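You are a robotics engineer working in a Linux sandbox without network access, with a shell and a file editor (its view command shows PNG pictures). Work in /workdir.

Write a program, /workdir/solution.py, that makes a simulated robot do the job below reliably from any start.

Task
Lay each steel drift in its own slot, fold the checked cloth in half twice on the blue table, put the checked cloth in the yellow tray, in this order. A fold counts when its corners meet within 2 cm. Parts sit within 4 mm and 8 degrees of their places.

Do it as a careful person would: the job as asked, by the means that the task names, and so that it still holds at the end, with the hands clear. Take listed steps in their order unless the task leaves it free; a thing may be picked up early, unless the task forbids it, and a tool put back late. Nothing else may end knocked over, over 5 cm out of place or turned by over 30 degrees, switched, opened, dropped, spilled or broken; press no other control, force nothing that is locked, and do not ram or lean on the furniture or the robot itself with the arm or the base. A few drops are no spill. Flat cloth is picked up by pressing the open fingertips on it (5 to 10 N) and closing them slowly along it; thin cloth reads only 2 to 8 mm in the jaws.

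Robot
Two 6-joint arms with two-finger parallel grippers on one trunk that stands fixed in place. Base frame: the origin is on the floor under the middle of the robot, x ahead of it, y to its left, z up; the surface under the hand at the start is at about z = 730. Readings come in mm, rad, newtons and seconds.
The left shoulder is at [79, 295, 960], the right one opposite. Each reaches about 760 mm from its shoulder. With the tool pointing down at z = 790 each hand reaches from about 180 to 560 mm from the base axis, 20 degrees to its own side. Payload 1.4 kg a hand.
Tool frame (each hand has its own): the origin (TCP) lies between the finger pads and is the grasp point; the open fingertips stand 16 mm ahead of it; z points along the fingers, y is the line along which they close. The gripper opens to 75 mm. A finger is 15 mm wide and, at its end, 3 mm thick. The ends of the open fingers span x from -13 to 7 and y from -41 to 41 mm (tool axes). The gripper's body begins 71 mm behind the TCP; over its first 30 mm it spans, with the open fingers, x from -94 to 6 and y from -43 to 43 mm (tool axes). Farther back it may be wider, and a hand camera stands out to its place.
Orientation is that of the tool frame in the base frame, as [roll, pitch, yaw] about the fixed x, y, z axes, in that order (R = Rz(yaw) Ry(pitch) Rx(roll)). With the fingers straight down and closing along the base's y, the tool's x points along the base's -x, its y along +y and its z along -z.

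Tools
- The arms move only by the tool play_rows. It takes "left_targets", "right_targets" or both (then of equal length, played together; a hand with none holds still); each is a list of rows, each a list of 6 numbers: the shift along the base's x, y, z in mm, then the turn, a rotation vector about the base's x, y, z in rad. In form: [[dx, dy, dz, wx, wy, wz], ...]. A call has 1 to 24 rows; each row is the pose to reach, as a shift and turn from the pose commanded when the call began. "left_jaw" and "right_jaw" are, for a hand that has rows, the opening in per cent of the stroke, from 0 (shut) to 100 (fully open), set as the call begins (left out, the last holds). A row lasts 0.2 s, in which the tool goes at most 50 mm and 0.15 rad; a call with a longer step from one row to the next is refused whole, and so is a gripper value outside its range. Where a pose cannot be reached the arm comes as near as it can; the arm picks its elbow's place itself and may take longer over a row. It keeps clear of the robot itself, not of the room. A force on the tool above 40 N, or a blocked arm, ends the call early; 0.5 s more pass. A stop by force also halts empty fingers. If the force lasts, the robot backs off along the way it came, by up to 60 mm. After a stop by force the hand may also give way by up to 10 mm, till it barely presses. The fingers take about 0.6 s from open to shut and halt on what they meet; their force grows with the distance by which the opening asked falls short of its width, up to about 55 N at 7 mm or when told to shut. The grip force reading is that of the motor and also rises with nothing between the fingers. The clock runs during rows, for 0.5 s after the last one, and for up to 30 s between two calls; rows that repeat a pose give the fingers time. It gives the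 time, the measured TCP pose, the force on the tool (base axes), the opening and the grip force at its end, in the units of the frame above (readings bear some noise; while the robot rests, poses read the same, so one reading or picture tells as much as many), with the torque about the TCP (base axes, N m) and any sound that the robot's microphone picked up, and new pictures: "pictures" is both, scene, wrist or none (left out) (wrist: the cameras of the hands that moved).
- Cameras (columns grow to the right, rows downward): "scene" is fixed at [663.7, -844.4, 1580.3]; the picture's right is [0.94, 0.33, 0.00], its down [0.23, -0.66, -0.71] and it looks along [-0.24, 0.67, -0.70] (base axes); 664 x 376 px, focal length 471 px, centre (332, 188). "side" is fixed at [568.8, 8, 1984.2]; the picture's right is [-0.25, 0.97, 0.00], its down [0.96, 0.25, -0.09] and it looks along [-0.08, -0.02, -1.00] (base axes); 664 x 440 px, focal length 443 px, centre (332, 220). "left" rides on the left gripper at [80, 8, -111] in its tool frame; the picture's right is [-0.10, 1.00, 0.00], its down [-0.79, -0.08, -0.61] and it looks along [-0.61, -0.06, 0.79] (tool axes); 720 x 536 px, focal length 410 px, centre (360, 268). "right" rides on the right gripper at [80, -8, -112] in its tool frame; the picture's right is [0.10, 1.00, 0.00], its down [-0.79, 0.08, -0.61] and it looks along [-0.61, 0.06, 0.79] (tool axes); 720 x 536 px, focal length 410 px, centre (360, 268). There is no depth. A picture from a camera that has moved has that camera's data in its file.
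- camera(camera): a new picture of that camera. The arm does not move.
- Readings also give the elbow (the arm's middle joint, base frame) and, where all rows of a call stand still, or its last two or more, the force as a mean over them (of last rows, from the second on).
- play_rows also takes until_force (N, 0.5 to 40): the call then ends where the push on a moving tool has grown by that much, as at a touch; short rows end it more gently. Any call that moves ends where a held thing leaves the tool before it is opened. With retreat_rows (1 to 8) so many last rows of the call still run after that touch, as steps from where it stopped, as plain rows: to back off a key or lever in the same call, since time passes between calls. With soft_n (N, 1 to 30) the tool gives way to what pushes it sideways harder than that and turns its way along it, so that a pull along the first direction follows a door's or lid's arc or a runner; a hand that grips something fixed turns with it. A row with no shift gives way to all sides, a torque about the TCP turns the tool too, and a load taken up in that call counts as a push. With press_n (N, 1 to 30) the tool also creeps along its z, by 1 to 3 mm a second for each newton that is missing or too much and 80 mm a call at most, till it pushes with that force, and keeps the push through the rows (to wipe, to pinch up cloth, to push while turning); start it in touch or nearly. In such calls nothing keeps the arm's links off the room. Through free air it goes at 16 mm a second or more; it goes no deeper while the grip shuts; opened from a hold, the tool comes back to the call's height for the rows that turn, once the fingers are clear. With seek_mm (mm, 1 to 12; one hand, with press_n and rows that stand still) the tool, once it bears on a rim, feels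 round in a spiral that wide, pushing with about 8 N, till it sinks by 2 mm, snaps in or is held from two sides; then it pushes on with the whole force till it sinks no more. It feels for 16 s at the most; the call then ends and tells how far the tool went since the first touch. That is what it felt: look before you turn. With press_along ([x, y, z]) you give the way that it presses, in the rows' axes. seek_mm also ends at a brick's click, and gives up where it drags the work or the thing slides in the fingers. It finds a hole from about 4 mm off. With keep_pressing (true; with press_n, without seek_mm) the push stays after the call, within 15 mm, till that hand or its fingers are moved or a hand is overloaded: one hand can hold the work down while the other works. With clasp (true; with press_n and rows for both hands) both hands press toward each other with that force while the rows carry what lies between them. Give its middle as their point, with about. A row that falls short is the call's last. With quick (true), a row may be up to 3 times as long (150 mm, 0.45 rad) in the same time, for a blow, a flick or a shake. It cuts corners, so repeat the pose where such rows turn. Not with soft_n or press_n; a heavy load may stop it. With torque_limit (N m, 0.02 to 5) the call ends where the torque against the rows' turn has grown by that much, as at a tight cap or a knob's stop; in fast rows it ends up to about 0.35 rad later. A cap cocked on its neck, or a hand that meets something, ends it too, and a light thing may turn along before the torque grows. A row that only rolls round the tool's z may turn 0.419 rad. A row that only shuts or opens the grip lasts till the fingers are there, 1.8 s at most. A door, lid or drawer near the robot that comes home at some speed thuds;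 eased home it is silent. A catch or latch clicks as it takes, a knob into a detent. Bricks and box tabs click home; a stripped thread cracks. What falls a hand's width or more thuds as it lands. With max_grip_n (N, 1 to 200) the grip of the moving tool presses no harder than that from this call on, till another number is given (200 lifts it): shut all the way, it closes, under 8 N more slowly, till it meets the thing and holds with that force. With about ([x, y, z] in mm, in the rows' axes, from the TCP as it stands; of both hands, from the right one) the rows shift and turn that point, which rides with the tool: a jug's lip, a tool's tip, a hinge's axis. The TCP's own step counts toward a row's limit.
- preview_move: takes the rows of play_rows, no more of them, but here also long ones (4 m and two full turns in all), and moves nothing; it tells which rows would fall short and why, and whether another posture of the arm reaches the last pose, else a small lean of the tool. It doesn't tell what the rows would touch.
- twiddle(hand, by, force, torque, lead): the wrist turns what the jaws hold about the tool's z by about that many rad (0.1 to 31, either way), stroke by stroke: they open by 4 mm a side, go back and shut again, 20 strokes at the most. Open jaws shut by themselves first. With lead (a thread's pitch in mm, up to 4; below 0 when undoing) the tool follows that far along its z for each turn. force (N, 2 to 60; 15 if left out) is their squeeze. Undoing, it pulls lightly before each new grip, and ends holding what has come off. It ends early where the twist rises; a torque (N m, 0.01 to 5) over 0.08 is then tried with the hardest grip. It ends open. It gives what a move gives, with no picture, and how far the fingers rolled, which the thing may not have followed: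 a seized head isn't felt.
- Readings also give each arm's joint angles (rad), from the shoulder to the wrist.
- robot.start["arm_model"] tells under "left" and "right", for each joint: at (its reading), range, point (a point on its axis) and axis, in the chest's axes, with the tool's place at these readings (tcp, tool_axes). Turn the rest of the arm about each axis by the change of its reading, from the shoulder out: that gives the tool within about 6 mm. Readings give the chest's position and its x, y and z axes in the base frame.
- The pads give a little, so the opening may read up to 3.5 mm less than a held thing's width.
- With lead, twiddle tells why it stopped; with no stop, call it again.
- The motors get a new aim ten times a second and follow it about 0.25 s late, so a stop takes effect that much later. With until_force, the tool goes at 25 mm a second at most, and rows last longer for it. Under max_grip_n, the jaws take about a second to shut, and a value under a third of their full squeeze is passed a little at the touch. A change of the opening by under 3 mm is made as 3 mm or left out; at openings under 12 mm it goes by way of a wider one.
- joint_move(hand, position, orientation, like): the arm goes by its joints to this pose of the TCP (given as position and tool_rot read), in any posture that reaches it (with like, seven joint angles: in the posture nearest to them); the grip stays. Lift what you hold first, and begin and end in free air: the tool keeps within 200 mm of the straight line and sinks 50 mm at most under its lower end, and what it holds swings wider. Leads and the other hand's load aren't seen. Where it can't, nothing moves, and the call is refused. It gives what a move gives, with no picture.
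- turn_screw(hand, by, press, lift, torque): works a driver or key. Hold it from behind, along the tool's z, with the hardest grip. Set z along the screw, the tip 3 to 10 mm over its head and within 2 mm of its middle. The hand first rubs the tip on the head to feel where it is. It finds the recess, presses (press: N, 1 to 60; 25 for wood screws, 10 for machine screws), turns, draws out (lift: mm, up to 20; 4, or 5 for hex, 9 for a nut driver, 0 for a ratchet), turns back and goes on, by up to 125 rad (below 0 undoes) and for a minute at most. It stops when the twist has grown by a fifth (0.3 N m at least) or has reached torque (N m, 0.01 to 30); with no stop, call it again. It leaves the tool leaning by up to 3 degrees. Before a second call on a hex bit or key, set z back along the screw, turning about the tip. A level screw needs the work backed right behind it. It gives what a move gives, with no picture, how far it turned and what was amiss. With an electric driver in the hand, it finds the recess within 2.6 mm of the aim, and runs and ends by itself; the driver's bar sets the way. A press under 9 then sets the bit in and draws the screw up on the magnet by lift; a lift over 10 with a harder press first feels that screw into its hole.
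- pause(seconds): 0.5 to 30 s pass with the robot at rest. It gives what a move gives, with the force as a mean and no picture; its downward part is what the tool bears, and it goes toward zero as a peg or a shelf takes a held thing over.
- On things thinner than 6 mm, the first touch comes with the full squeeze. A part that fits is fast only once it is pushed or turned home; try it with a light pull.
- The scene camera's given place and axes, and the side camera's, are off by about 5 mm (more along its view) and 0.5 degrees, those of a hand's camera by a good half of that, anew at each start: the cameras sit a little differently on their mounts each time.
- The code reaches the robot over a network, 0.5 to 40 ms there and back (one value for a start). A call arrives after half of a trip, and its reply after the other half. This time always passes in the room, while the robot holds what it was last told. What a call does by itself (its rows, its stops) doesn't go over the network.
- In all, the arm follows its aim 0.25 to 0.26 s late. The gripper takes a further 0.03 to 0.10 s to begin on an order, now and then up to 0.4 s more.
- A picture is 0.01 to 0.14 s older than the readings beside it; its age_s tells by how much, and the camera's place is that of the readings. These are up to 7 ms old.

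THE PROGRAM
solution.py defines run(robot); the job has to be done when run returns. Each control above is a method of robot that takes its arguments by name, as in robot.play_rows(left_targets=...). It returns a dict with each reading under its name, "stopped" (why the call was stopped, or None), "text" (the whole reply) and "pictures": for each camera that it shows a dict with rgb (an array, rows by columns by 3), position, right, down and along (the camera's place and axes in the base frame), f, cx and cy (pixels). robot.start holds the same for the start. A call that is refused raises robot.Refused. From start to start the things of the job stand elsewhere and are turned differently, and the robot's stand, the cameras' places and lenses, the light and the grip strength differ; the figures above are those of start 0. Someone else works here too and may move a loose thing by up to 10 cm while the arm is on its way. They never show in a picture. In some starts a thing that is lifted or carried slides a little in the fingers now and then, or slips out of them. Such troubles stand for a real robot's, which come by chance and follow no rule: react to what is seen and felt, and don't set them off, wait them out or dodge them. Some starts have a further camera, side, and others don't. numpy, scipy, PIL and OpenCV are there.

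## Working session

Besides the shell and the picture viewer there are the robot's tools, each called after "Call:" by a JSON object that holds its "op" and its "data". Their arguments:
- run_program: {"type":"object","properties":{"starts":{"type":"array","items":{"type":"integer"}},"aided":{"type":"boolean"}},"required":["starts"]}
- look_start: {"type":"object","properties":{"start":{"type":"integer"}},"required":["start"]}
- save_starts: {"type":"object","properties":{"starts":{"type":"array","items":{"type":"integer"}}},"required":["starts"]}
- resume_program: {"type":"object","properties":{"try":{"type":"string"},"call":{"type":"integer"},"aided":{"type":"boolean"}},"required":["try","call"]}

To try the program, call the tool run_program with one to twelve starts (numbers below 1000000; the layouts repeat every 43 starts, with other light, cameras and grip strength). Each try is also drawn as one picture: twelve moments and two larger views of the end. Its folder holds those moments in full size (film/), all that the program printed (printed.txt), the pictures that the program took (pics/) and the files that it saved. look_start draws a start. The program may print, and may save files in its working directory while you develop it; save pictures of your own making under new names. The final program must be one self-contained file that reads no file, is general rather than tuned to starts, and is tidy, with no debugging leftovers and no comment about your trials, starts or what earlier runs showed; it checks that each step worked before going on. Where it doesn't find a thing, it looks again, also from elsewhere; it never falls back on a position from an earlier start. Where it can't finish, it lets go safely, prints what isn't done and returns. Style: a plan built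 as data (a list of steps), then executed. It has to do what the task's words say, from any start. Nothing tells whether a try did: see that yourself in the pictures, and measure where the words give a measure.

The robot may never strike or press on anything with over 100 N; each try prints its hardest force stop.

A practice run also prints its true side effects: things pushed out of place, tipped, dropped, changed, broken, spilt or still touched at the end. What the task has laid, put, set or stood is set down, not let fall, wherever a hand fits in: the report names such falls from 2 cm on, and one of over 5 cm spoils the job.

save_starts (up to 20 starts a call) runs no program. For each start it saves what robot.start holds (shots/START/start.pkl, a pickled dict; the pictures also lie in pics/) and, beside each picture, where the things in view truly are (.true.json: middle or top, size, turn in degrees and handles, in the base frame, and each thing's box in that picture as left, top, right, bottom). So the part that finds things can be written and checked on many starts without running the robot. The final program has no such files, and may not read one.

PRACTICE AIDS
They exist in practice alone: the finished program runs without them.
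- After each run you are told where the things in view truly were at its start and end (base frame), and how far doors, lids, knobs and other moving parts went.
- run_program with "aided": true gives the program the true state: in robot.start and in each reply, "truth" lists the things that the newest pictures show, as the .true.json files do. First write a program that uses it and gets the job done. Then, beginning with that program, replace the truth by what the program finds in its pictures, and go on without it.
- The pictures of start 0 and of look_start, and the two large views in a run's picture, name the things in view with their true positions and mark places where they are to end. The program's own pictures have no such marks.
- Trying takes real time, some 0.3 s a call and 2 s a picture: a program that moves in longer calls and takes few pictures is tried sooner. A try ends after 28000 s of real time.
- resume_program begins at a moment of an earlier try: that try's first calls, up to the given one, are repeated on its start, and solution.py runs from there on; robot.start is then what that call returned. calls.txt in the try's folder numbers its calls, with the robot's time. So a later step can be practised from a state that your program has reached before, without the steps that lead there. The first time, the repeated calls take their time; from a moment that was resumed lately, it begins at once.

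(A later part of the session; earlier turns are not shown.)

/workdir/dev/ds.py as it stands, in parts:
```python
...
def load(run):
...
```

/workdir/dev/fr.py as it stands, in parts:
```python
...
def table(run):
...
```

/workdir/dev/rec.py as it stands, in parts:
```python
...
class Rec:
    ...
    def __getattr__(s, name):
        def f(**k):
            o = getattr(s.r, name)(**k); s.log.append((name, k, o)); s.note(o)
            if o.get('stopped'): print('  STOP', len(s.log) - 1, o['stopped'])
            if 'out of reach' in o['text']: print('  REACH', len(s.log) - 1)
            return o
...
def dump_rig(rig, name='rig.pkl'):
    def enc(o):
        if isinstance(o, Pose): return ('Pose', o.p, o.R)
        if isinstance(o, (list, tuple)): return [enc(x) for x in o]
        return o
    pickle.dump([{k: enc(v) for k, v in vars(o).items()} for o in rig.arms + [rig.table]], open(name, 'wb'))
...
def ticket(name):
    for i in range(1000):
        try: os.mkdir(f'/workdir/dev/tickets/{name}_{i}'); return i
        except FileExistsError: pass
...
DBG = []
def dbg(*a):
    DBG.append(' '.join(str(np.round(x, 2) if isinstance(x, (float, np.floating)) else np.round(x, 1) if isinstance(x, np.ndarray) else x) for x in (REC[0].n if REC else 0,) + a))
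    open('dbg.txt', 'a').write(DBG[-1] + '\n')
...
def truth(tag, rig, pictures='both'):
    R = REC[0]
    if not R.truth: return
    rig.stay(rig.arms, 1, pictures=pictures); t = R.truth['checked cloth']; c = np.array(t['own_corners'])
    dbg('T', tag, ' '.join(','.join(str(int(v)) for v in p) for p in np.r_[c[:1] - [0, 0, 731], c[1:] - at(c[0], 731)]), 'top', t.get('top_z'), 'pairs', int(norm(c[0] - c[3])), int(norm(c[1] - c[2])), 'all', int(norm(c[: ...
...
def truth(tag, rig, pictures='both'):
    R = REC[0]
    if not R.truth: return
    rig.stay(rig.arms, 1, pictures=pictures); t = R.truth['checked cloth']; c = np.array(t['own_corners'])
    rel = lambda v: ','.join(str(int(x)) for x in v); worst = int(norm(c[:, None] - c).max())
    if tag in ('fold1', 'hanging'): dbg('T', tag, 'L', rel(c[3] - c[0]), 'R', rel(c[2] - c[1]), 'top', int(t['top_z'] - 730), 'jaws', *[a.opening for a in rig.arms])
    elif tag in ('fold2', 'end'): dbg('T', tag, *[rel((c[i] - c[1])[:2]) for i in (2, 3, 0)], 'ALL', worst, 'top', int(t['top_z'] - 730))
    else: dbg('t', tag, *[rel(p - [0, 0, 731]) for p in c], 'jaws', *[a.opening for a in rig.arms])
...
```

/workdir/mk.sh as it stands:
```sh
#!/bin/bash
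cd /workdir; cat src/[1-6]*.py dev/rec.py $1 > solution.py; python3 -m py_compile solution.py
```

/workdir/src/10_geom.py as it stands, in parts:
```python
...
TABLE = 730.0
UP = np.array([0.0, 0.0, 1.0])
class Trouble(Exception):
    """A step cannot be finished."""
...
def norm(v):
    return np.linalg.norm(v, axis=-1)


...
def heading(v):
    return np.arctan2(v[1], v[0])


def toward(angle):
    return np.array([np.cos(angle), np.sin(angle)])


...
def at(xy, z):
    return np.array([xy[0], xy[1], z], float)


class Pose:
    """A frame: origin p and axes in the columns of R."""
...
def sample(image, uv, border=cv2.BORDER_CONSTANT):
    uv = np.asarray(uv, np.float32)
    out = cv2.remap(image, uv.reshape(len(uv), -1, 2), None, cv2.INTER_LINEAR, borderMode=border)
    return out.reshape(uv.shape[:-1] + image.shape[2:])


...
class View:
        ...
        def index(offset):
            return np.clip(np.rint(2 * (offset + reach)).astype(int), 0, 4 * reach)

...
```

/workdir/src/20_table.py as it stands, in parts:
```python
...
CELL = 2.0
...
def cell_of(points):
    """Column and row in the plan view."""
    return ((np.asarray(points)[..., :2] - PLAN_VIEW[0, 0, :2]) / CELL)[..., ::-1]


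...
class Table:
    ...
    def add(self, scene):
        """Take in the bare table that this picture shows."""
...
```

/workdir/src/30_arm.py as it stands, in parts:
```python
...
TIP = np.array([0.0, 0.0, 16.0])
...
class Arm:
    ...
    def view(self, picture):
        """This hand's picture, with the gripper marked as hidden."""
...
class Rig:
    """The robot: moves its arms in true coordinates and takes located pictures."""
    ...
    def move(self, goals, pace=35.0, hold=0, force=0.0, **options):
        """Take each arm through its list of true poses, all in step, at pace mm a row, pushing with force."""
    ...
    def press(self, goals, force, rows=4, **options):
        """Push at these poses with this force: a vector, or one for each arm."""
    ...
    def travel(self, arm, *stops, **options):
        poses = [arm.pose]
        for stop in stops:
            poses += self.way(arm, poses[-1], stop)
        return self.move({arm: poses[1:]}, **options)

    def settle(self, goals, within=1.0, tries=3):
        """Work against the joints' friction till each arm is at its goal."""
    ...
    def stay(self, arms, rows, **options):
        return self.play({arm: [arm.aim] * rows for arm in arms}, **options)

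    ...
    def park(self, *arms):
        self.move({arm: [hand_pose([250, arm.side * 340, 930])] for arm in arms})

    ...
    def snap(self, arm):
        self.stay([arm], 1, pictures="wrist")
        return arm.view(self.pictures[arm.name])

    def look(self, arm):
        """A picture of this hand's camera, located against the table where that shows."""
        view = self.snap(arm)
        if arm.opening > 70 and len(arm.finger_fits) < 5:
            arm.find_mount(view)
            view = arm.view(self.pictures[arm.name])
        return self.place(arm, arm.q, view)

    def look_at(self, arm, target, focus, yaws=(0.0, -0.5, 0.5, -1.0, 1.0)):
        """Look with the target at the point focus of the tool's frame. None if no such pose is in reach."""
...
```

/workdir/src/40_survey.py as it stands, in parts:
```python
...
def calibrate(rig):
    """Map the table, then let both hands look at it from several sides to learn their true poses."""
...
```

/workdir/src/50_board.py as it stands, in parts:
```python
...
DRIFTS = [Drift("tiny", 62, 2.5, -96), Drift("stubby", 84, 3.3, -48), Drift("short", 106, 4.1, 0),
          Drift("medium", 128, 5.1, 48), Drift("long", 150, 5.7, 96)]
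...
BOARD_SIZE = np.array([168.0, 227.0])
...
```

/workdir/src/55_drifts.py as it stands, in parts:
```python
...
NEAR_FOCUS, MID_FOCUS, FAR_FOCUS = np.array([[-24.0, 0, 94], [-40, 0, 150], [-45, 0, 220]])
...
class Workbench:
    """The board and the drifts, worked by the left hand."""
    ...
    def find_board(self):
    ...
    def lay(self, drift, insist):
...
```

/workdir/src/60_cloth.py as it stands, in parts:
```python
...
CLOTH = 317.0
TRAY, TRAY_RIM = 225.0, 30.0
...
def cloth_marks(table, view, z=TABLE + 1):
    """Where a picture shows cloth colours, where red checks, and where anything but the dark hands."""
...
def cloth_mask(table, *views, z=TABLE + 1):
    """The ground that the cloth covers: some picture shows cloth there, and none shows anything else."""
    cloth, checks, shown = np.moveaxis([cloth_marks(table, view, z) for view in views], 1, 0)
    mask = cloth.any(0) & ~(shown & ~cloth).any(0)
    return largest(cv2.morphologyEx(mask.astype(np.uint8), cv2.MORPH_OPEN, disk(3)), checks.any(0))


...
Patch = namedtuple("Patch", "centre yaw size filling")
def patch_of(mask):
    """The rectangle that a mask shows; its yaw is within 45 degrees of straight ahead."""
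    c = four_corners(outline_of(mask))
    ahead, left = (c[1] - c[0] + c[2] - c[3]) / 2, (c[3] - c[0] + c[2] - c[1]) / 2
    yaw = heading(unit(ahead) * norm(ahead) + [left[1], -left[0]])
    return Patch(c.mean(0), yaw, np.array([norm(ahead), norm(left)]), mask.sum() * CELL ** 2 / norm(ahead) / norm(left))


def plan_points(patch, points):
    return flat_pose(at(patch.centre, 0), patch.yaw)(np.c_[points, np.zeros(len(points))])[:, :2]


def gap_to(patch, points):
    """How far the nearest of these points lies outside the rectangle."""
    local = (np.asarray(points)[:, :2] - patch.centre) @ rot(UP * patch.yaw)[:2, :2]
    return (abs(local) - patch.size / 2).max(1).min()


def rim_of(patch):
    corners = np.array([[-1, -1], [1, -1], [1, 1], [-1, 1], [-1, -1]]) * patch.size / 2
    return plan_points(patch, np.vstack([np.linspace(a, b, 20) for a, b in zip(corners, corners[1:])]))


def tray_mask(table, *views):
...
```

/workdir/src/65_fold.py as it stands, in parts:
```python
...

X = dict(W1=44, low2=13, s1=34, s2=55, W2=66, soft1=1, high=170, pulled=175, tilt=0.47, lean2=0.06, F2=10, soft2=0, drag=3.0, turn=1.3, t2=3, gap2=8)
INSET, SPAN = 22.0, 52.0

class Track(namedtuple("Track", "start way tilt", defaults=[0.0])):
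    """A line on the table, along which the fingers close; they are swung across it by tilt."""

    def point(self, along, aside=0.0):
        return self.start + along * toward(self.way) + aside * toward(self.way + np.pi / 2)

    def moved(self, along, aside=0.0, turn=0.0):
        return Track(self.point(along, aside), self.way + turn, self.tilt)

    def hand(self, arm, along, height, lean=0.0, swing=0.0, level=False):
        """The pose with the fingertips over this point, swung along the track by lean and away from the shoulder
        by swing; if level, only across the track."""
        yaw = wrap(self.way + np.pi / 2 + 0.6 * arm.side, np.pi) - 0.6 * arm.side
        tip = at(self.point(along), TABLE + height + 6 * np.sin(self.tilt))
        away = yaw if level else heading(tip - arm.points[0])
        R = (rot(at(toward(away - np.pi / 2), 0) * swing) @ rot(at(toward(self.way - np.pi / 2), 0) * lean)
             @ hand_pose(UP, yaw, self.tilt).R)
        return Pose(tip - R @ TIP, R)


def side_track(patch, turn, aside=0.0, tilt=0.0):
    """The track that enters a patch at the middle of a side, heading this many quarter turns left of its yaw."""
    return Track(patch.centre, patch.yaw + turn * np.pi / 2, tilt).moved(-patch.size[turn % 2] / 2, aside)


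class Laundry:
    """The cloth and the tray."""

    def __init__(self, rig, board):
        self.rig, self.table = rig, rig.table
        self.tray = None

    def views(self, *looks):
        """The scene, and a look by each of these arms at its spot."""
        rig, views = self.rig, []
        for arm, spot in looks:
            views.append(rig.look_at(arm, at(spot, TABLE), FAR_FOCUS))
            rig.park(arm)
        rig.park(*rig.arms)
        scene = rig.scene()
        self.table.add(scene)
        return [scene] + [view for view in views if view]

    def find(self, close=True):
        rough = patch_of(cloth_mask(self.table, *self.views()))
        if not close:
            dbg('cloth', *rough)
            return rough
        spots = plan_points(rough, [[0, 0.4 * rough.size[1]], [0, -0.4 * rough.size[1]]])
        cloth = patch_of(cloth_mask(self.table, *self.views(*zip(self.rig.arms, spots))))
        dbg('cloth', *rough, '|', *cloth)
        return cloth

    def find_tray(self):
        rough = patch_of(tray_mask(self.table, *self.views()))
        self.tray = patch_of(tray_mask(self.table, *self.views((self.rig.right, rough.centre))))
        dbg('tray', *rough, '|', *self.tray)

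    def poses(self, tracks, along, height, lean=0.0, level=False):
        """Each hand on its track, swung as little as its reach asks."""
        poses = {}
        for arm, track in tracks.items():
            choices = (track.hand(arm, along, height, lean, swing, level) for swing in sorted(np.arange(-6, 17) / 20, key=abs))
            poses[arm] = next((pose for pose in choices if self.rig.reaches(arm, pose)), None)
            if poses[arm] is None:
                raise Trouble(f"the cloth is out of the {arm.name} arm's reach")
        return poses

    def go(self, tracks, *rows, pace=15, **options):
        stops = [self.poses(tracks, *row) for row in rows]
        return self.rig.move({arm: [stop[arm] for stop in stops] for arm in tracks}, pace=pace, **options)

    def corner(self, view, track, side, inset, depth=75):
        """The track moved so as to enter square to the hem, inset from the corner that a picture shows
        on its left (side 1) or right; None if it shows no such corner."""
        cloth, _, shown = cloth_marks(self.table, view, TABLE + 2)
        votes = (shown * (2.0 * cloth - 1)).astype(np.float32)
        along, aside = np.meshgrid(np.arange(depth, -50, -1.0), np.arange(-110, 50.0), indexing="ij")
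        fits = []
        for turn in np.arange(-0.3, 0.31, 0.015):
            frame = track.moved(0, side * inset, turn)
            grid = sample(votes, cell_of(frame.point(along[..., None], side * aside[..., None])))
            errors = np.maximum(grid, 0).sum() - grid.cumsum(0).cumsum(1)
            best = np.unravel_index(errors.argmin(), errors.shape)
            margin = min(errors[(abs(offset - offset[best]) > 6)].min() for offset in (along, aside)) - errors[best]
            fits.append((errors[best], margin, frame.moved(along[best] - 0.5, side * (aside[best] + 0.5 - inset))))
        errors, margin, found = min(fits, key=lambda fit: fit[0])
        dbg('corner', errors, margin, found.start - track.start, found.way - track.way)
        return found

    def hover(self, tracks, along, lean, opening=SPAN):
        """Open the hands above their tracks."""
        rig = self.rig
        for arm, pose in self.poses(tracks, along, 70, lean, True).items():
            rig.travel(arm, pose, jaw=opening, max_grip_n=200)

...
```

View /workdir/dev/m1.png

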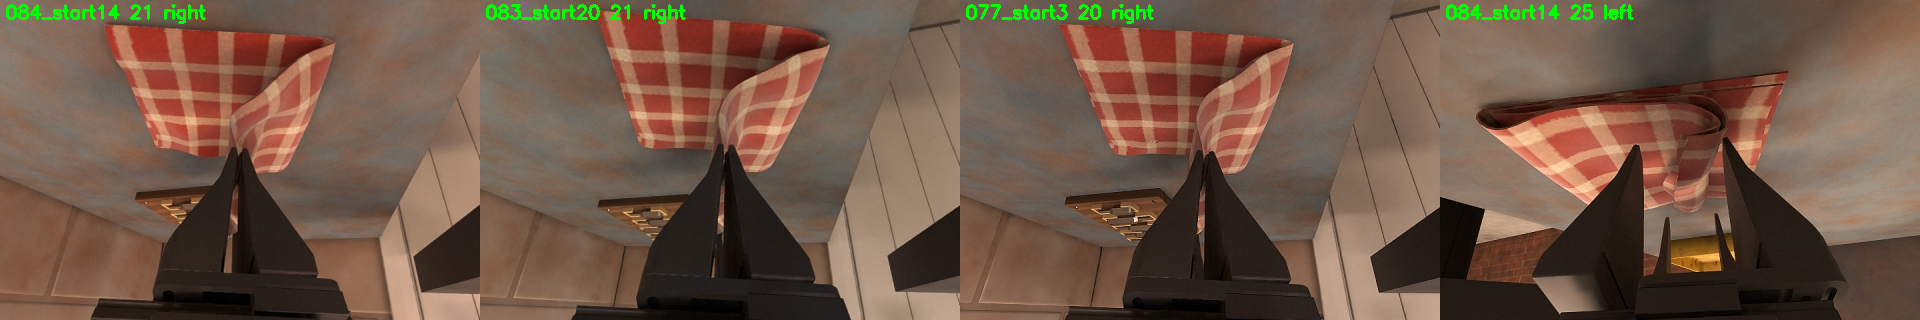

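```bash
cd /workdir; cp src/65_fold.py dev/old_fold_v5.py; python3 - <<'E'
s=open('src/65_fold.py').read()
head=s[:s.index('X = dict')]
track=s[s.index('class Track'):s.index('class Laundry')]
corner=s[s.index('    def poses('):s.index('    def hover(')]
corner=corner.replace("        return found\n","        return found if errors < 900 and margin > 15 else None\n")
new=head+'''X = dict(skew=6, put='nose', F2=11, low2=12, W2=66, pre=1)
INSET, GAP, ROOM = 22.0, 8.0, 25.0

Grip = namedtuple("Grip", "span thick force squeeze")


'''+track+'''class Laundry:
    """The cloth and the tray."""

    def __init__(self, rig, board):
        self.rig, self.table = rig, rig.table
        self.board, self.tray = Patch(board.p[:2], board.yaw, BOARD_SIZE, 1.0), None
        self.front = max(self.table.near_corner[0] + 40, 290)

    # ---- looking

    def views(self, *looks):
        """The scene, and a look by each of these arms at its spot."""
        rig, views = self.rig, []
        for arm, spot in looks:
            views.append(rig.look_at(arm, at(spot, TABLE), FAR_FOCUS))
            rig.park(arm)
        rig.park(*rig.arms)
        scene = rig.scene()
        self.table.add(scene)
        return [scene] + [view for view in views if view]

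    def find(self, *size):
        """The cloth; the hands look as well unless the scene shows it in about this size."""
        mask = cloth_mask(self.table, *self.views())
        cloth = patch_of(mask)
        if not resembles(cloth, size, 25):
            centre = cloth.centre if cloth else self.table.near_corner + [230, 450]
            cloth = patch_of(cloth_mask(self.table, *self.views(*[(arm, centre + [0, 70 * arm.side]) for arm in self.rig.arms])))
        if not cloth:
            raise Trouble("the cloth is not to be seen")
        dbg('cloth', *cloth)
        return cloth

    def find_tray(self):
        tray = patch_of(tray_mask(self.table, *self.views()))
        for guess in ([250, 130], [130, 130], [370, 130]):
            spot = tray.centre if tray else self.table.near_corner + guess
            tray = patch_of(tray_mask(self.table, *self.views((self.rig.right, spot))))
            dbg('tray', *(tray or ()))
            if resembles(tray, (TRAY, TRAY), 20):
                self.tray = tray
                return
        raise Trouble("the tray is not to be seen")

    # ---- moving along tracks

'''+corner+'''    # ---- sliding

    def with_room(self, cloth):
        """The patch moved sideways as far as it needs to keep off the board and the tray."""
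        rims = np.vstack([rim_of(self.board), rim_of(self.tray)])
        shift = max(np.arange(-120.0, 121, 4), key=lambda y: min(gap_to(cloth, rims - [0, y]), ROOM) - 0.1 * abs(y))
        return cloth._replace(centre=cloth.centre + [0, shift])

    def slide(self, cloth, goal, yaw, lead=0.0):
        """Slide the cloth under the tips of both hands, which stand lead ahead of its middle."""
        rig, steps = self.rig, []
        for t in np.linspace(0, 1, 7):
            there = cloth._replace(centre=cloth.centre + (goal - cloth.centre) * [np.sin(t * np.pi / 2), t],
                                   yaw=cloth.yaw + (yaw - cloth.yaw) * t)
            there = self.with_room(there) if t else there
            across = Track(there.centre, there.yaw).moved(lead)
            steps.append({rig.left: across._replace(tilt=0.23 * abs(there.yaw)).moved(0, 110 + 3 * t),
                          rig.right: across.moved(0, -110 - 3 * t, -np.pi / 2)})
        dbg('slide to', there.centre, there.yaw)
        self.go(steps[0], (0, 70), (0, 25), pace=25, jaw=0, max_grip_n=10)
        rig.settle(self.poses(steps[0], 0, 15), 2, 1)
        rig.press(self.poses(steps[0], 0, 3), -3 * UP)
        stops = [self.poses(step, 0, 3) for step in steps[1:]]
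        rig.move({arm: [stop[arm] for stop in stops] for arm in rig.arms}, pace=10, hold=2, force=-3 * UP)
        here = {arm: track._replace(start=arm.pose(TIP)[:2]) for arm, track in steps[-1].items()}
        rig.press(self.poses(here, 0, 3), -3 * UP)
        self.go(here, (0, 20), (0, 90), pace=15)

    def square_up(self):
        """Bring the open cloth between the board and the tray, its hem square to the robot."""
        self.find_tray()
        for _ in range(3):
            cloth = self.find(CLOTH, CLOTH)
            goal = self.with_room(cloth._replace(centre=np.array([self.front + CLOTH / 2 + 15, cloth.centre[1]]), yaw=0.0))
            ahead, aside = cloth.centre - goal.centre
            if abs(cloth.yaw) < 0.07 and abs(aside) < 14 and ahead > -25:
                return
            self.slide(cloth, goal.centre, 0.0, -np.clip(ahead, 0, 60))
            truth('squared', self.rig)

    def turn_strip(self):
        """Turn the folded cloth till one of its ends faces the robot."""
        strip = self.find(CLOTH / 2, CLOTH)
        self.slide(strip, np.array([self.front + 165, -20]), 1.3)
        truth('fold1', self.rig)

    # ---- folding

    def hover(self, tracks, opening):
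        for arm, pose in self.poses(tracks, 0, 70, 0.0, True).items():
            self.rig.travel(arm, pose, jaw=opening, max_grip_n=200)

    def scoop(self, tracks, grip):
        """Take the hem where each track starts: one finger scrapes along the table while the other holds the cloth down.
        Returns the tracks, starting at the closed fingers, and how much cloth each hand has taken."""
        rig, arms = self.rig, list(tracks)
        middle, height, lean = grip.span / 2 - GAP, 1 + grip.thick / 2, grip.thick / grip.span
        goals, above = (self.poses(tracks, middle, height + rise, lean, True) for rise in (0, 12))
        self.go(tracks, (middle, height + 30, lean, True), (middle, height + 12, lean, True), pace=20, hold=1, jaw=grip.span)
        rig.settle(above, 1.5, 2)
        rig.press(goals, -grip.force * UP, rows=5, pictures='wrist')
        taken = {arm: (arm.pose(TIP)[:2] - track.start) @ toward(track.way) + grip.span / 2 for arm, track in tracks.items()}
        rig.stay(arms, 12 if grip.squeeze < 8 else 6, jaw=0, max_grip_n=grip.squeeze, pictures='wrist')
        rig.press({arm: Pose(at(arm.pose.p, goal.p[2]), goal.R) for arm, goal in goals.items()}, -UP)
        rig.stay(arms, 3)
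        rig.stay(arms, 3, jaw=0, max_grip_n=60)
        held = {arm: track._replace(start=arm.pose(TIP)[:2]) for arm, track in tracks.items()}
        self.go(held, (2, 25, lean), (8, 60, lean), pace=12, hold=1, pictures='wrist')
        behind = [self.left_behind(arm, track) for arm, track in held.items()]
        dbg('T scoop', *[int(v) for v in taken.values()], 'jaws', *[arm.opening for arm in arms], 'behind', *behind)
        truth('lifted', rig)
        if min(arm.opening for arm in arms) > 1 and max(behind) < 0.5:
            return held, taken
        self.let_go(held)
        return None, None

    def left_behind(self, arm, track):
        """How much of the ground where the hem lay still shows cloth."""
        cloth, _, shown = cloth_marks(self.table, arm.view(self.rig.pictures[arm.name]))
        along, aside = np.meshgrid(np.arange(-22, -9.0), np.arange(-12, 13.0))
        return sample((cloth & shown).astype(np.float32), cell_of(track.point(along[..., None], aside[..., None]))).mean()

    def let_go(self, held):
        """Lay a hem back where it was taken."""
        self.go(held, (0, 30), (-10, 14), pace=12, hold=1)
        self.rig.stay(list(held), 5, jaw=60)
        self.go(held, (-15, 35), (-10, 90))

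    def fold(self, edge, width, grip, low, skew=0.0):
        """Carry the near corners over to the far ones, and stroke the hem flat. False if they were not taken."""
        rig = self.rig
        tracks = {arm: edge.moved(0, arm.side * (width / 2 - INSET)) for arm in rig.arms}
        self.hover(tracks, grip.span)
        seen = {arm: self.corner(rig.look(arm), track, arm.side, INSET) for arm, track in tracks.items()}
        if not all(seen.values()):
            return False
        held, taken = self.scoop({arm: track._replace(start=seen[arm].start) for arm, track in tracks.items()}, grip)
        if not held:
            return False
        left, right = (held[arm].start for arm in rig.arms)
        half, edge = norm(left - right) / 2 + 2, edge._replace(start=(left + right) / 2)
        back = min((self.front - min(left[0], right[0])) / np.cos(edge.way), 15)
        self.go({arm: edge.moved(0, arm.side * half) for arm in rig.arms}, (back / 2, 105), (back, 170), hold=1)
        truth('high', rig)
        hem = edge.moved(back + 185, 0, np.pi)
        bed = {arm: hem.moved(0, -arm.side * half) for arm in rig.arms}
        self.go(bed, (140, 125), (112, 90), (102, 66), hold=1)
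        truth('spread', rig)
        left, right = ((self.corner(rig.snap(arm), track, -arm.side, INSET, 60) or track).start for arm, track in bed.items())
        dbg('bottom', left - bed[rig.left].start, right - bed[rig.right].start, norm(left - right), 2 * half)
        hem = Track((left + right) / 2, heading(left - right) + np.pi / 2, edge.tilt)
        bed = {arm: hem.moved(taken[arm] - 3, skew - arm.side * half) for arm in rig.arms}
        self.go(bed, (25, 50), (5, 25), (0, low + 6), pace=12, hold=1)
        rig.settle(self.poses(bed, 0, low + 6), 1.5, 2)
        truth('landed', rig)
        rig.stay(rig.arms, 5, jaw=44)
        clear = -max(taken.values()) - 24
        self.go(bed, (-5, low), (clear, low), (clear, 70), pace=12)
        return True

    def first_fold(self):
        for _ in range(4):
            cloth = self.find(CLOTH, CLOTH)
            if self.fold(side_track(cloth, 0), CLOTH, Grip(52, 1, 9, 7), 8, X['skew']):
                return truth('fold1', self.rig)
        raise Trouble("the cloth's hem cannot be taken up")

    def second_fold(self):
        for _ in range(4):
            strip = self.find(CLOTH, CLOTH / 2)
            if self.fold(side_track(strip, 0, 0, 0.47), strip.size[1], Grip(X['W2'], 3, X['F2'], 60), X['low2']):
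                return truth('fold2', self.rig)
        raise Trouble("the folded cloth's end cannot be taken up")

    # ---- putting away

    def put_away(self):
        rig, arm = self.rig, self.rig.right
        self.find_tray()
        for _ in range(4):
            packet = self.find(CLOTH / 2, CLOTH / 2)
            track = side_track(packet, 0) if X['put'] == 'nose' else side_track(packet, 1, 15)
            self.hover({arm: track}, 62)
            seen = self.corner(rig.look(arm), track, -1 if X['put'] == 'nose' else 1, 82 if X['put'] == 'nose' else 67)
            held, taken = self.scoop({arm: seen or track}, Grip(62, 7, 11, 60))
            if held:
                break
        else:
            raise Trouble("the folded cloth cannot be taken up")
        start, way = held[arm], self.tray.yaw + np.pi / 2
        bed = {arm: Track(self.tray.centre, way).moved(taken[arm] - 3 - 82, 0 if X['put'] == 'nose' else 15)}
        rim = TRAY / 2 + 85 - taken[arm]
        height = 155 if X['put'] == 'nose' else 95
        stops = [self.poses(held, 25, height)[arm]]
        if X['put'] == 'nose':
            mid = Track((start.start + bed[arm].point(rim + 30)) / 2, way + 0.6)
            stops += [self.poses({arm: mid}, 0, height)[arm]]
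        rig.move({arm: stops + [self.poses(bed, rim + 30, height - 10)[arm]]}, pace=15, pictures='both')
        self.go(bed, (rim - 25, min(height, 125), 0.1), (60, 72, 0.2), (10, 32, 0.2), (0, 18, 0.2), pace=12, hold=1)
        truth('laid', rig)
        rig.stay([arm], 5, jaw=45)
        self.go(bed, (-15, 22, 0.2), (-18, 60, 0.2), (0, 120), pace=12)
        rig.park(arm)
        truth('end', rig)
'''
open('src/65_fold.py','w').write(new)
s=open('src/60_cloth.py').read()
s=s.replace('''    """The rectangle that a mask shows; its yaw is within 45 degrees of straight ahead."""
''','''    """The rectangle that a mask shows, or None; its yaw is within 45 degrees of straight ahead."""
    if mask.sum() * CELL ** 2 < 5000:
        return None
''')
s=s.replace('''def plan_points(''','''def resembles(patch, size, within):
    return bool(patch) and abs(patch.size - size).max() < within and patch.filling > 0.9


def plan_points(''')
open('src/60_cloth.py','w').write(s)
E
cat >> dev/rec.py <<'E'

def cloth_job(rig, C, first=0, last=5):
    import traceback
    try:
        for i, step in list(enumerate((C.square_up, C.first_fold, C.turn_strip, C.second_fold, C.put_away)))[first:last]:
            step(); rig.park(*rig.arms); dump_rig(rig, f'step{i + 1}.pkl'); dbg('step', i + 1, 'tray', *(C.tray or ()))
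    except Exception as e: dbg('T', 'FAILED', repr(e)); open('dbg.txt', 'a').write(traceback.format_exc())
    print(*[l.replace(' T ', ' ') for l in DBG if ' T ' in l], sep=' | ')
E
cat > dev/e31.py <<'E'
VAR = [dict(put='nose'), dict(put='side')]
def go(R):
    rig = Rig(R); calibrate(rig); dump_rig(rig); B = Workbench(rig); B.find_board(); dbg('board', B.board.p, B.board.yaw)
    try:
        for insist in (False, True):
            for d in DRIFTS[::-1]: B.lay(d, insist)
    except Trouble as e: dbg('T', 'FAILED', e)
    rig.park(*rig.arms); dump_rig(rig, 'step0.pkl'); dbg('step', 0)
    k = ticket('w'); X.update(VAR[k % len(VAR)]); print('variant', k % len(VAR))
    cloth_job(rig, Laundry(rig, B.board))
E
./mk.sh dev/e31.py; python3 -c "import solution"
```

```text
(no output)
```

Call:
{"op": "run_program", "data": {"starts": [12,15,33,37,23,16], "aided": true}}

```text
start 12: the program ran to its end; ended at 395 s after 191 calls; force stops 0; side effects: none; picture: runs/089_start12/film.png
truly, at the start (base frame, mm): long drift middle [437.0, 168.0, 738.0], turned -92.0 degrees; medium drift middle [354.0, 342.0, 738.0], turned -85.0 degrees; short drift middle [444.0, 367.0, 738.0], turned -108.0 degrees; stubby drift middle [500.0, 348.0, 738.0], turned 96.0 degrees; tiny drift middle [512.0, 120.0, 738.0], turned -132.0 degrees; checked cloth middle [602.0, -88.0, 731.0], its own corners [[433.0, 55.0, 731.0], [459.0, -252.0, 731.0], [774.0, -231.0, 731.0], [747.0, 83.0, 731.0]], 100% lying open; blue table top [595.0, -15.0, 730.0], turned -90.0 degrees; yellow tray top [562.0, -370.0, 734.0], turned -92.0 degrees; yellow tray middle [562.0, -370.0, 745.0], turned -92.0 degrees
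truly, at the end (base frame, mm): long drift middle [629.0, 336.0, 754.0], turned 1.0 degrees; medium drift middle [629.0, 287.0, 754.0], turned 180.0 degrees; short drift middle [629.0, 241.0, 754.0], turned 180.0 degrees; stubby drift middle [629.0, 192.0, 754.0], turned 0.0 degrees; tiny drift middle [630.0, 144.0, 754.0], turned 0.0 degrees; checked cloth middle [602.0, -88.0, 731.0], its own corners [[433.0, 55.0, 731.0], [459.0, -252.0, 731.0], [774.0, -231.0, 731.0], [747.0, 83.0, 731.0]], 100% lying open; blue table top [595.0, -15.0, 730.0], turned -90.0 degrees; yellow tray top [562.0, -370.0, 734.0], turned -92.0 degrees; yellow tray middle [562.0, -370.0, 745.0], turned -92.0 degrees
truly, parts that move: door turns from 0 (shut) to 100 (open) degrees: 0 at the start, 0 to 0 on the way, 0 at the end
  STOP 67 stopped in row 4 (left hand): the held thing left the tool; the commanded pose is now the measured one
variant 1
191 FAILED Trouble('the tray is not to be seen')

start 15: the program ran to its end; ended at 503 s after 280 calls; force stops 0; side effects: none; picture: runs/089_start15/film.png
truly, at the start (base frame, mm): long drift middle [309.0, 207.0, 738.0], turned -90.0 degrees; medium drift middle [432.0, 151.0, 738.0], turned 84.0 degrees; short drift middle [485.0, 90.0, 738.0], turned -90.0 degrees; stubby drift middle [552.0, 370.0, 738.0], turned -169.0 degrees; tiny drift middle [386.0, 50.0, 738.0], turned -167.0 degrees; checked cloth middle [574.0, -138.0, 731.0], its own corners [[404.0, 4.0, 731.0], [435.0, -310.0, 731.0], [747.0, -280.0, 731.0], [718.0, 34.0, 731.0]], 100% lying open; blue table top [595.0, -65.0, 730.0], turned -90.0 degrees; yellow tray top [439.0, -448.0, 734.0], turned -93.0 degrees; yellow tray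 middle [439.0, -448.0, 745.0], turned -93.0 degrees
truly, at the end (base frame, mm): long drift middle [629.0, 286.0, 754.0], turned 0.0 degrees; medium drift middle [629.0, 239.0, 754.0], turned 0.0 degrees; short drift middle [629.0, 191.0, 754.0], turned 0.0 degrees; stubby drift middle [629.0, 142.0, 754.0], turned -180.0 degrees; tiny drift middle [629.0, 93.0, 754.0], turned 179.0 degrees; checked cloth middle [440.0, -443.0, 738.0], its own corners [[543.0, -383.0, 735.0], [500.0, -379.0, 736.0], [499.0, -374.0, 735.0], [540.0, -380.0, 737.0]], 30% lying open; blue table top [595.0, -65.0, 730.0], turned -90.0 degrees; yellow tray top [439.0, -448.0, 734.0], turned -93.0 degrees; yellow tray middle [439.0, -448.0, 745.0], turned -93.0 degrees; door middle [-149.0, 472.0, 999.0], turned to 0.0 degrees (shut 0.0, open 100.0)
truly, parts that move: door turns from 0 (shut) to 100 (open) degrees: 0 at the start, 0 to 0 on the way, 0 at the end
variant 1
  REACH 217
  REACH 218
  REACH 219
192 scoop 42 38 jaws 2.2 2.4 behind 0.0 0.0 | 206 fold1 L -3,-11,2 R -5,6,8 top 12 | 220 fold1 L 8,-6,2 R -7,-3,8 top 12 | 236 scoop 47 48 jaws 6.2 4.6 behind 0.0 0.0 | 250 fold2 0,-4,-4 -39,-2,-3 -36,2,-4 ALL 39 top 22 | 271 scoop 45 jaws 8.3 behind 0.0 | 279 end 3,-3,-2 -40,1,-1 -41,6,-2 ALL 44 top 22

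start 33: the program ran to its end; ended at 284 s after 160 calls; force stops 0; side effects: none; picture: runs/089_start33/film.png
truly, at the start (base frame, mm): long drift middle [395.0, 266.0, 738.0], turned -91.0 degrees; medium drift middle [386.0, 436.0, 738.0], turned 67.0 degrees; short drift middle [496.0, 245.0, 738.0], turned -88.0 degrees; stubby drift middle [335.0, 284.0, 738.0], turned 84.0 degrees; tiny drift middle [487.0, 463.0, 738.0], turned -118.0 degrees; checked cloth middle [586.0, 34.0, 731.0], its own corners [[435.0, 196.0, 731.0], [427.0, -120.0, 731.0], [740.0, -128.0, 731.0], [750.0, 187.0, 731.0]], 100% lying open; blue table top [595.0, 85.0, 730.0], turned -90.0 degrees; yellow tray top [474.0, -305.0, 734.0], turned -86.0 degrees; yellow tray middle [474.0, -305.0, 745.0], turned -86.0 degrees
truly, at the end (base frame, mm): long drift middle [629.0, 436.0, 754.0], turned 0.0 degrees; medium drift middle [629.0, 387.0, 754.0], turned 0.0 degrees; short drift middle [629.0, 339.0, 754.0], turned 0.0 degrees; stubby drift middle [629.0, 292.0, 754.0], turned 0.0 degrees; tiny drift middle [629.0, 244.0, 754.0], turned -180.0 degrees; checked cloth middle [586.0, 34.0, 731.0], its own corners [[435.0, 196.0, 731.0], [427.0, -120.0, 731.0], [740.0, -128.0, 731.0], [750.0, 187.0, 731.0]], 100% lying open; blue table top [595.0, 85.0, 730.0], turned -90.0 degrees; yellow tray top [474.0, -305.0, 734.0], turned -86.0 degrees; yellow tray middle [474.0, -305.0, 745.0], turned -86.0 degrees
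variant 0
160 FAILED Trouble('the tray is not to be seen')

start 37: the program ran to its end; ended at 357 s after 216 calls; force stops 0; side effects: none; picture: runs/089_start37/film.png
truly, at the start (base frame, mm): long drift middle [307.0, 204.0, 738.0], turned -99.0 degrees; medium drift middle [254.0, 330.0, 738.0], turned -92.0 degrees; short drift middle [357.0, 181.0, 738.0], turned -93.0 degrees; stubby drift middle [358.0, 428.0, 738.0], turned 146.0 degrees; tiny drift middle [397.0, 316.0, 738.0], turned -91.0 degrees; checked cloth middle [402.0, -37.0, 731.0], its own corners [[225.0, 96.0, 731.0], [272.0, -216.0, 731.0], [583.0, -170.0, 731.0], [536.0, 142.0, 731.0]], 100% lying open; blue table top [495.0, 35.0, 730.0], turned -90.0 degrees; yellow tray top [476.0, -342.0, 734.0], turned -84.0 degrees
truly, at the end (base frame, mm): long drift middle [529.0, 386.0, 754.0], turned 0.0 degrees; medium drift middle [529.0, 337.0, 754.0], turned 0.0 degrees; short drift middle [529.0, 290.0, 754.0], turned 0.0 degrees; stubby drift middle [529.0, 242.0, 754.0], turned 180.0 degrees; tiny drift middle [529.0, 194.0, 754.0], turned 0.0 degrees; checked cloth middle [402.0, -37.0, 731.0], its own corners [[225.0, 96.0, 731.0], [272.0, -216.0, 731.0], [583.0, -170.0, 731.0], [536.0, 142.0, 731.0]], 100% lying open; blue table top [495.0, 35.0, 730.0], turned -90.0 degrees; yellow tray top [476.0, -342.0, 734.0], turned -84.0 degrees; yellow tray middle [476.0, -342.0, 745.0], turned -84.0 degrees
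  REACH 59
  REACH 60
  REACH 61
  REACH 62
  REACH 63
  REACH 64
  REACH 65
  REACH 66
  REACH 67
  REACH 68
  REACH 69
  REACH 70
  REACH 71
  REACH 72
  REACH 73
  REACH 74
  REACH 75
  REACH 76
  REACH 77
  REACH 78
  REACH 79
  REACH 80
  REACH 81
  REACH 82
  REACH 83
  REACH 84
  REACH 85
  REACH 86
  REACH 87
  REACH 88
  STOP 159 stopped in row 6 (left hand): the held thing left the tool; the commanded pose is now the measured one
variant 0
216 FAILED Trouble('the tray is not to be seen')

start 23: the program ran to its end; ended at 305 s after 165 calls; force stops 0; side effects: none; picture: runs/089_start23/film.png
truly, at the start (base frame, mm): long drift middle [360.0, 180.0, 738.0], turned -90.0 degrees; medium drift middle [297.0, 245.0, 738.0], turned -87.0 degrees; short drift middle [424.0, 143.0, 738.0], turned -79.0 degrees; stubby drift middle [431.0, 285.0, 738.0], turned 161.0 degrees; tiny drift middle [359.0, 59.0, 738.0], turned -2.0 degrees; checked cloth middle [464.0, -125.0, 731.0], its own corners [[308.0, 32.0, 731.0], [310.0, -284.0, 731.0], [623.0, -283.0, 731.0], [623.0, 33.0, 731.0]], 100% lying open; blue table top [545.0, -65.0, 730.0], turned -90.0 degrees; yellow tray top [386.0, -449.0, 734.0], turned -91.0 degrees
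truly, at the end (base frame, mm): long drift middle [579.0, 286.0, 754.0], turned 0.0 degrees; medium drift middle [579.0, 239.0, 754.0], turned 0.0 degrees; short drift middle [579.0, 189.0, 754.0], turned -1.0 degrees; stubby drift middle [579.0, 141.0, 754.0], turned 180.0 degrees; tiny drift middle [579.0, 94.0, 754.0], turned 0.0 degrees; checked cloth middle [464.0, -125.0, 731.0], its own corners [[308.0, 32.0, 731.0], [310.0, -284.0, 731.0], [623.0, -283.0, 731.0], [623.0, 33.0, 731.0]], 100% lying open; blue table top [545.0, -65.0, 730.0], turned -90.0 degrees; yellow tray top [386.0, -449.0, 734.0], turned -91.0 degrees; yellow tray middle [386.0, -449.0, 745.0], turned -91.0 degrees
variant 1
165 FAILED error("OpenCV(4.12.0) /io/opencv/modules/imgproc/src/linefit.cpp:50: error: (-215:Assertion failed) count > 0 in function 'fitLine2D_wods'\n")

start 16: the program ran to its end; ended at 489 s after 265 calls; force stops 0; side effects: none; picture: runs/089_start16/film.png
truly, at the start (base frame, mm): long drift middle [410.0, 280.0, 738.0], turned -90.0 degrees; medium drift middle [342.0, 244.0, 738.0], turned 125.0 degrees; short drift middle [388.0, 392.0, 738.0], turned -170.0 degrees; stubby drift middle [509.0, 379.0, 738.0], turned -103.0 degrees; tiny drift middle [445.0, 149.0, 738.0], turned -92.0 degrees; checked cloth middle [505.0, -25.0, 731.0], its own corners [[325.0, 105.0, 731.0], [378.0, -207.0, 731.0], [688.0, -155.0, 731.0], [636.0, 157.0, 731.0]], 100% lying open; blue table top [595.0, 35.0, 730.0], turned -90.0 degrees; yellow tray top [613.0, -318.0, 734.0], turned -90.0 degrees
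truly, at the end (base frame, mm): long drift middle [629.0, 386.0, 754.0], turned 0.0 degrees; medium drift middle [629.0, 338.0, 754.0], turned 179.0 degrees; short drift middle [629.0, 289.0, 754.0], turned -180.0 degrees; stubby drift middle [629.0, 242.0, 754.0], turned -180.0 degrees; tiny drift middle [629.0, 195.0, 754.0], turned 0.0 degrees; checked cloth middle [620.0, -302.0, 743.0], its own corners [[712.0, -234.0, 735.0], [690.0, -226.0, 735.0], [704.0, -230.0, 745.0], [681.0, -279.0, 735.0]], 27% lying open; blue table top [595.0, 35.0, 730.0], turned -90.0 degrees; yellow tray top [613.0, -318.0, 734.0], turned -90.0 degrees; yellow tray middle [613.0, -318.0, 745.0], turned -90.0 degrees
truly, parts that move: door turns from 0 (shut) to 100 (open) degrees: 0 at the start, 0 to 0 on the way, 0 at the end
variant 0
182 scoop 38 36 jaws 2.4 2.2 behind 0.0 0.0 | 196 fold1 L 11,-19,0 R -34,-3,19 top 20 | 206 fold1 L 22,2,0 R -17,-30,19 top 20 | 222 scoop 49 51 jaws 9.0 5.8 behind 0.0 0.0 | 236 fold2 154,72,-9 108,99,1 108,113,-14 ALL 170 top 37 | 255 scoop 49 jaws 2.6 behind 0.1 | 264 end 31,45,0 9,53,0 23,49,10 ALL 55 top 42
```

```bash
cd /workdir; for d in runs/089*; do echo $d $(grep " tray " $d/dbg.txt | grep -v step | head -3 | cut -c1-70); done; sed -i "s/if 'out of reach' in o\['text'\]: print('  REACH', len(s.log) - 1)/if 'out of reach' in o['text'] and 'out of reach' not in s.log[-2][2]['text']: print('  REACH', len(s.log) - 1)/" dev/rec.py; python3 - <<'E'
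import pickle,cv2,numpy as np
ims=[]
for s in (12,33,37,23):
    log=pickle.load(open(f'runs/089_start{s}/log.pkl','rb'))
    for c in ('scene','right'):
        i=max(j for j in range(len(log)) if c in log[j][2].get('pictures',{}))
        ims.append(cv2.resize(log[i][2]['pictures'][c]['rgb'][:,:,::-1],(400,260)))
cv2.imwrite('dev/m1.png',np.vstack([np.hstack(ims[0::2]),np.hstack(ims[1::2])]))
E
```

```text
runs/089_start12 181 tray [ 555.1 -340.5] -0.02 [220. 151.1] 1.02 186 tray [ 555.1 -340.4] -0.02 [219.9 151.2] 1.02 191 tray [ 555.1 -340.5] -0.02 [219.9 151.1] 1.02
runs/089_start15 164 tray [ 446.3 -450.3] -0.07 [219.1 220.7] 1.02 258 tray [ 446.3 -450.4] -0.07 [219. 220.8] 1.02
runs/089_start16 157 tray [ 611.6 -322. ] -0.0 [215.3 216. ] 1.01 244 tray [ 612. -322.] 0.0 [216. 216.] 1.01
runs/089_start23 tray = patch_of(tray_mask(self.table, *self.views()))
runs/089_start33 150 tray [ 475.1 -291.8] 0.08 [215.6 199.5] 0.99 155 tray [ 475.1 -291.5] 0.07 [215.5 198.7] 0.99 160 tray [ 475.1 -291.5] 0.07 [215.5 198.8] 0.99
runs/089_start37 206 tray [ 471.1 -290.3] 0.08 [216.4 104.2] 1.02 211 tray [ 471.2 -290.3] 0.07 [216.5 104.3] 1.02 216 tray [ 471.2 -290.2] 0.07 [216.1 104.3] 1.02
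```

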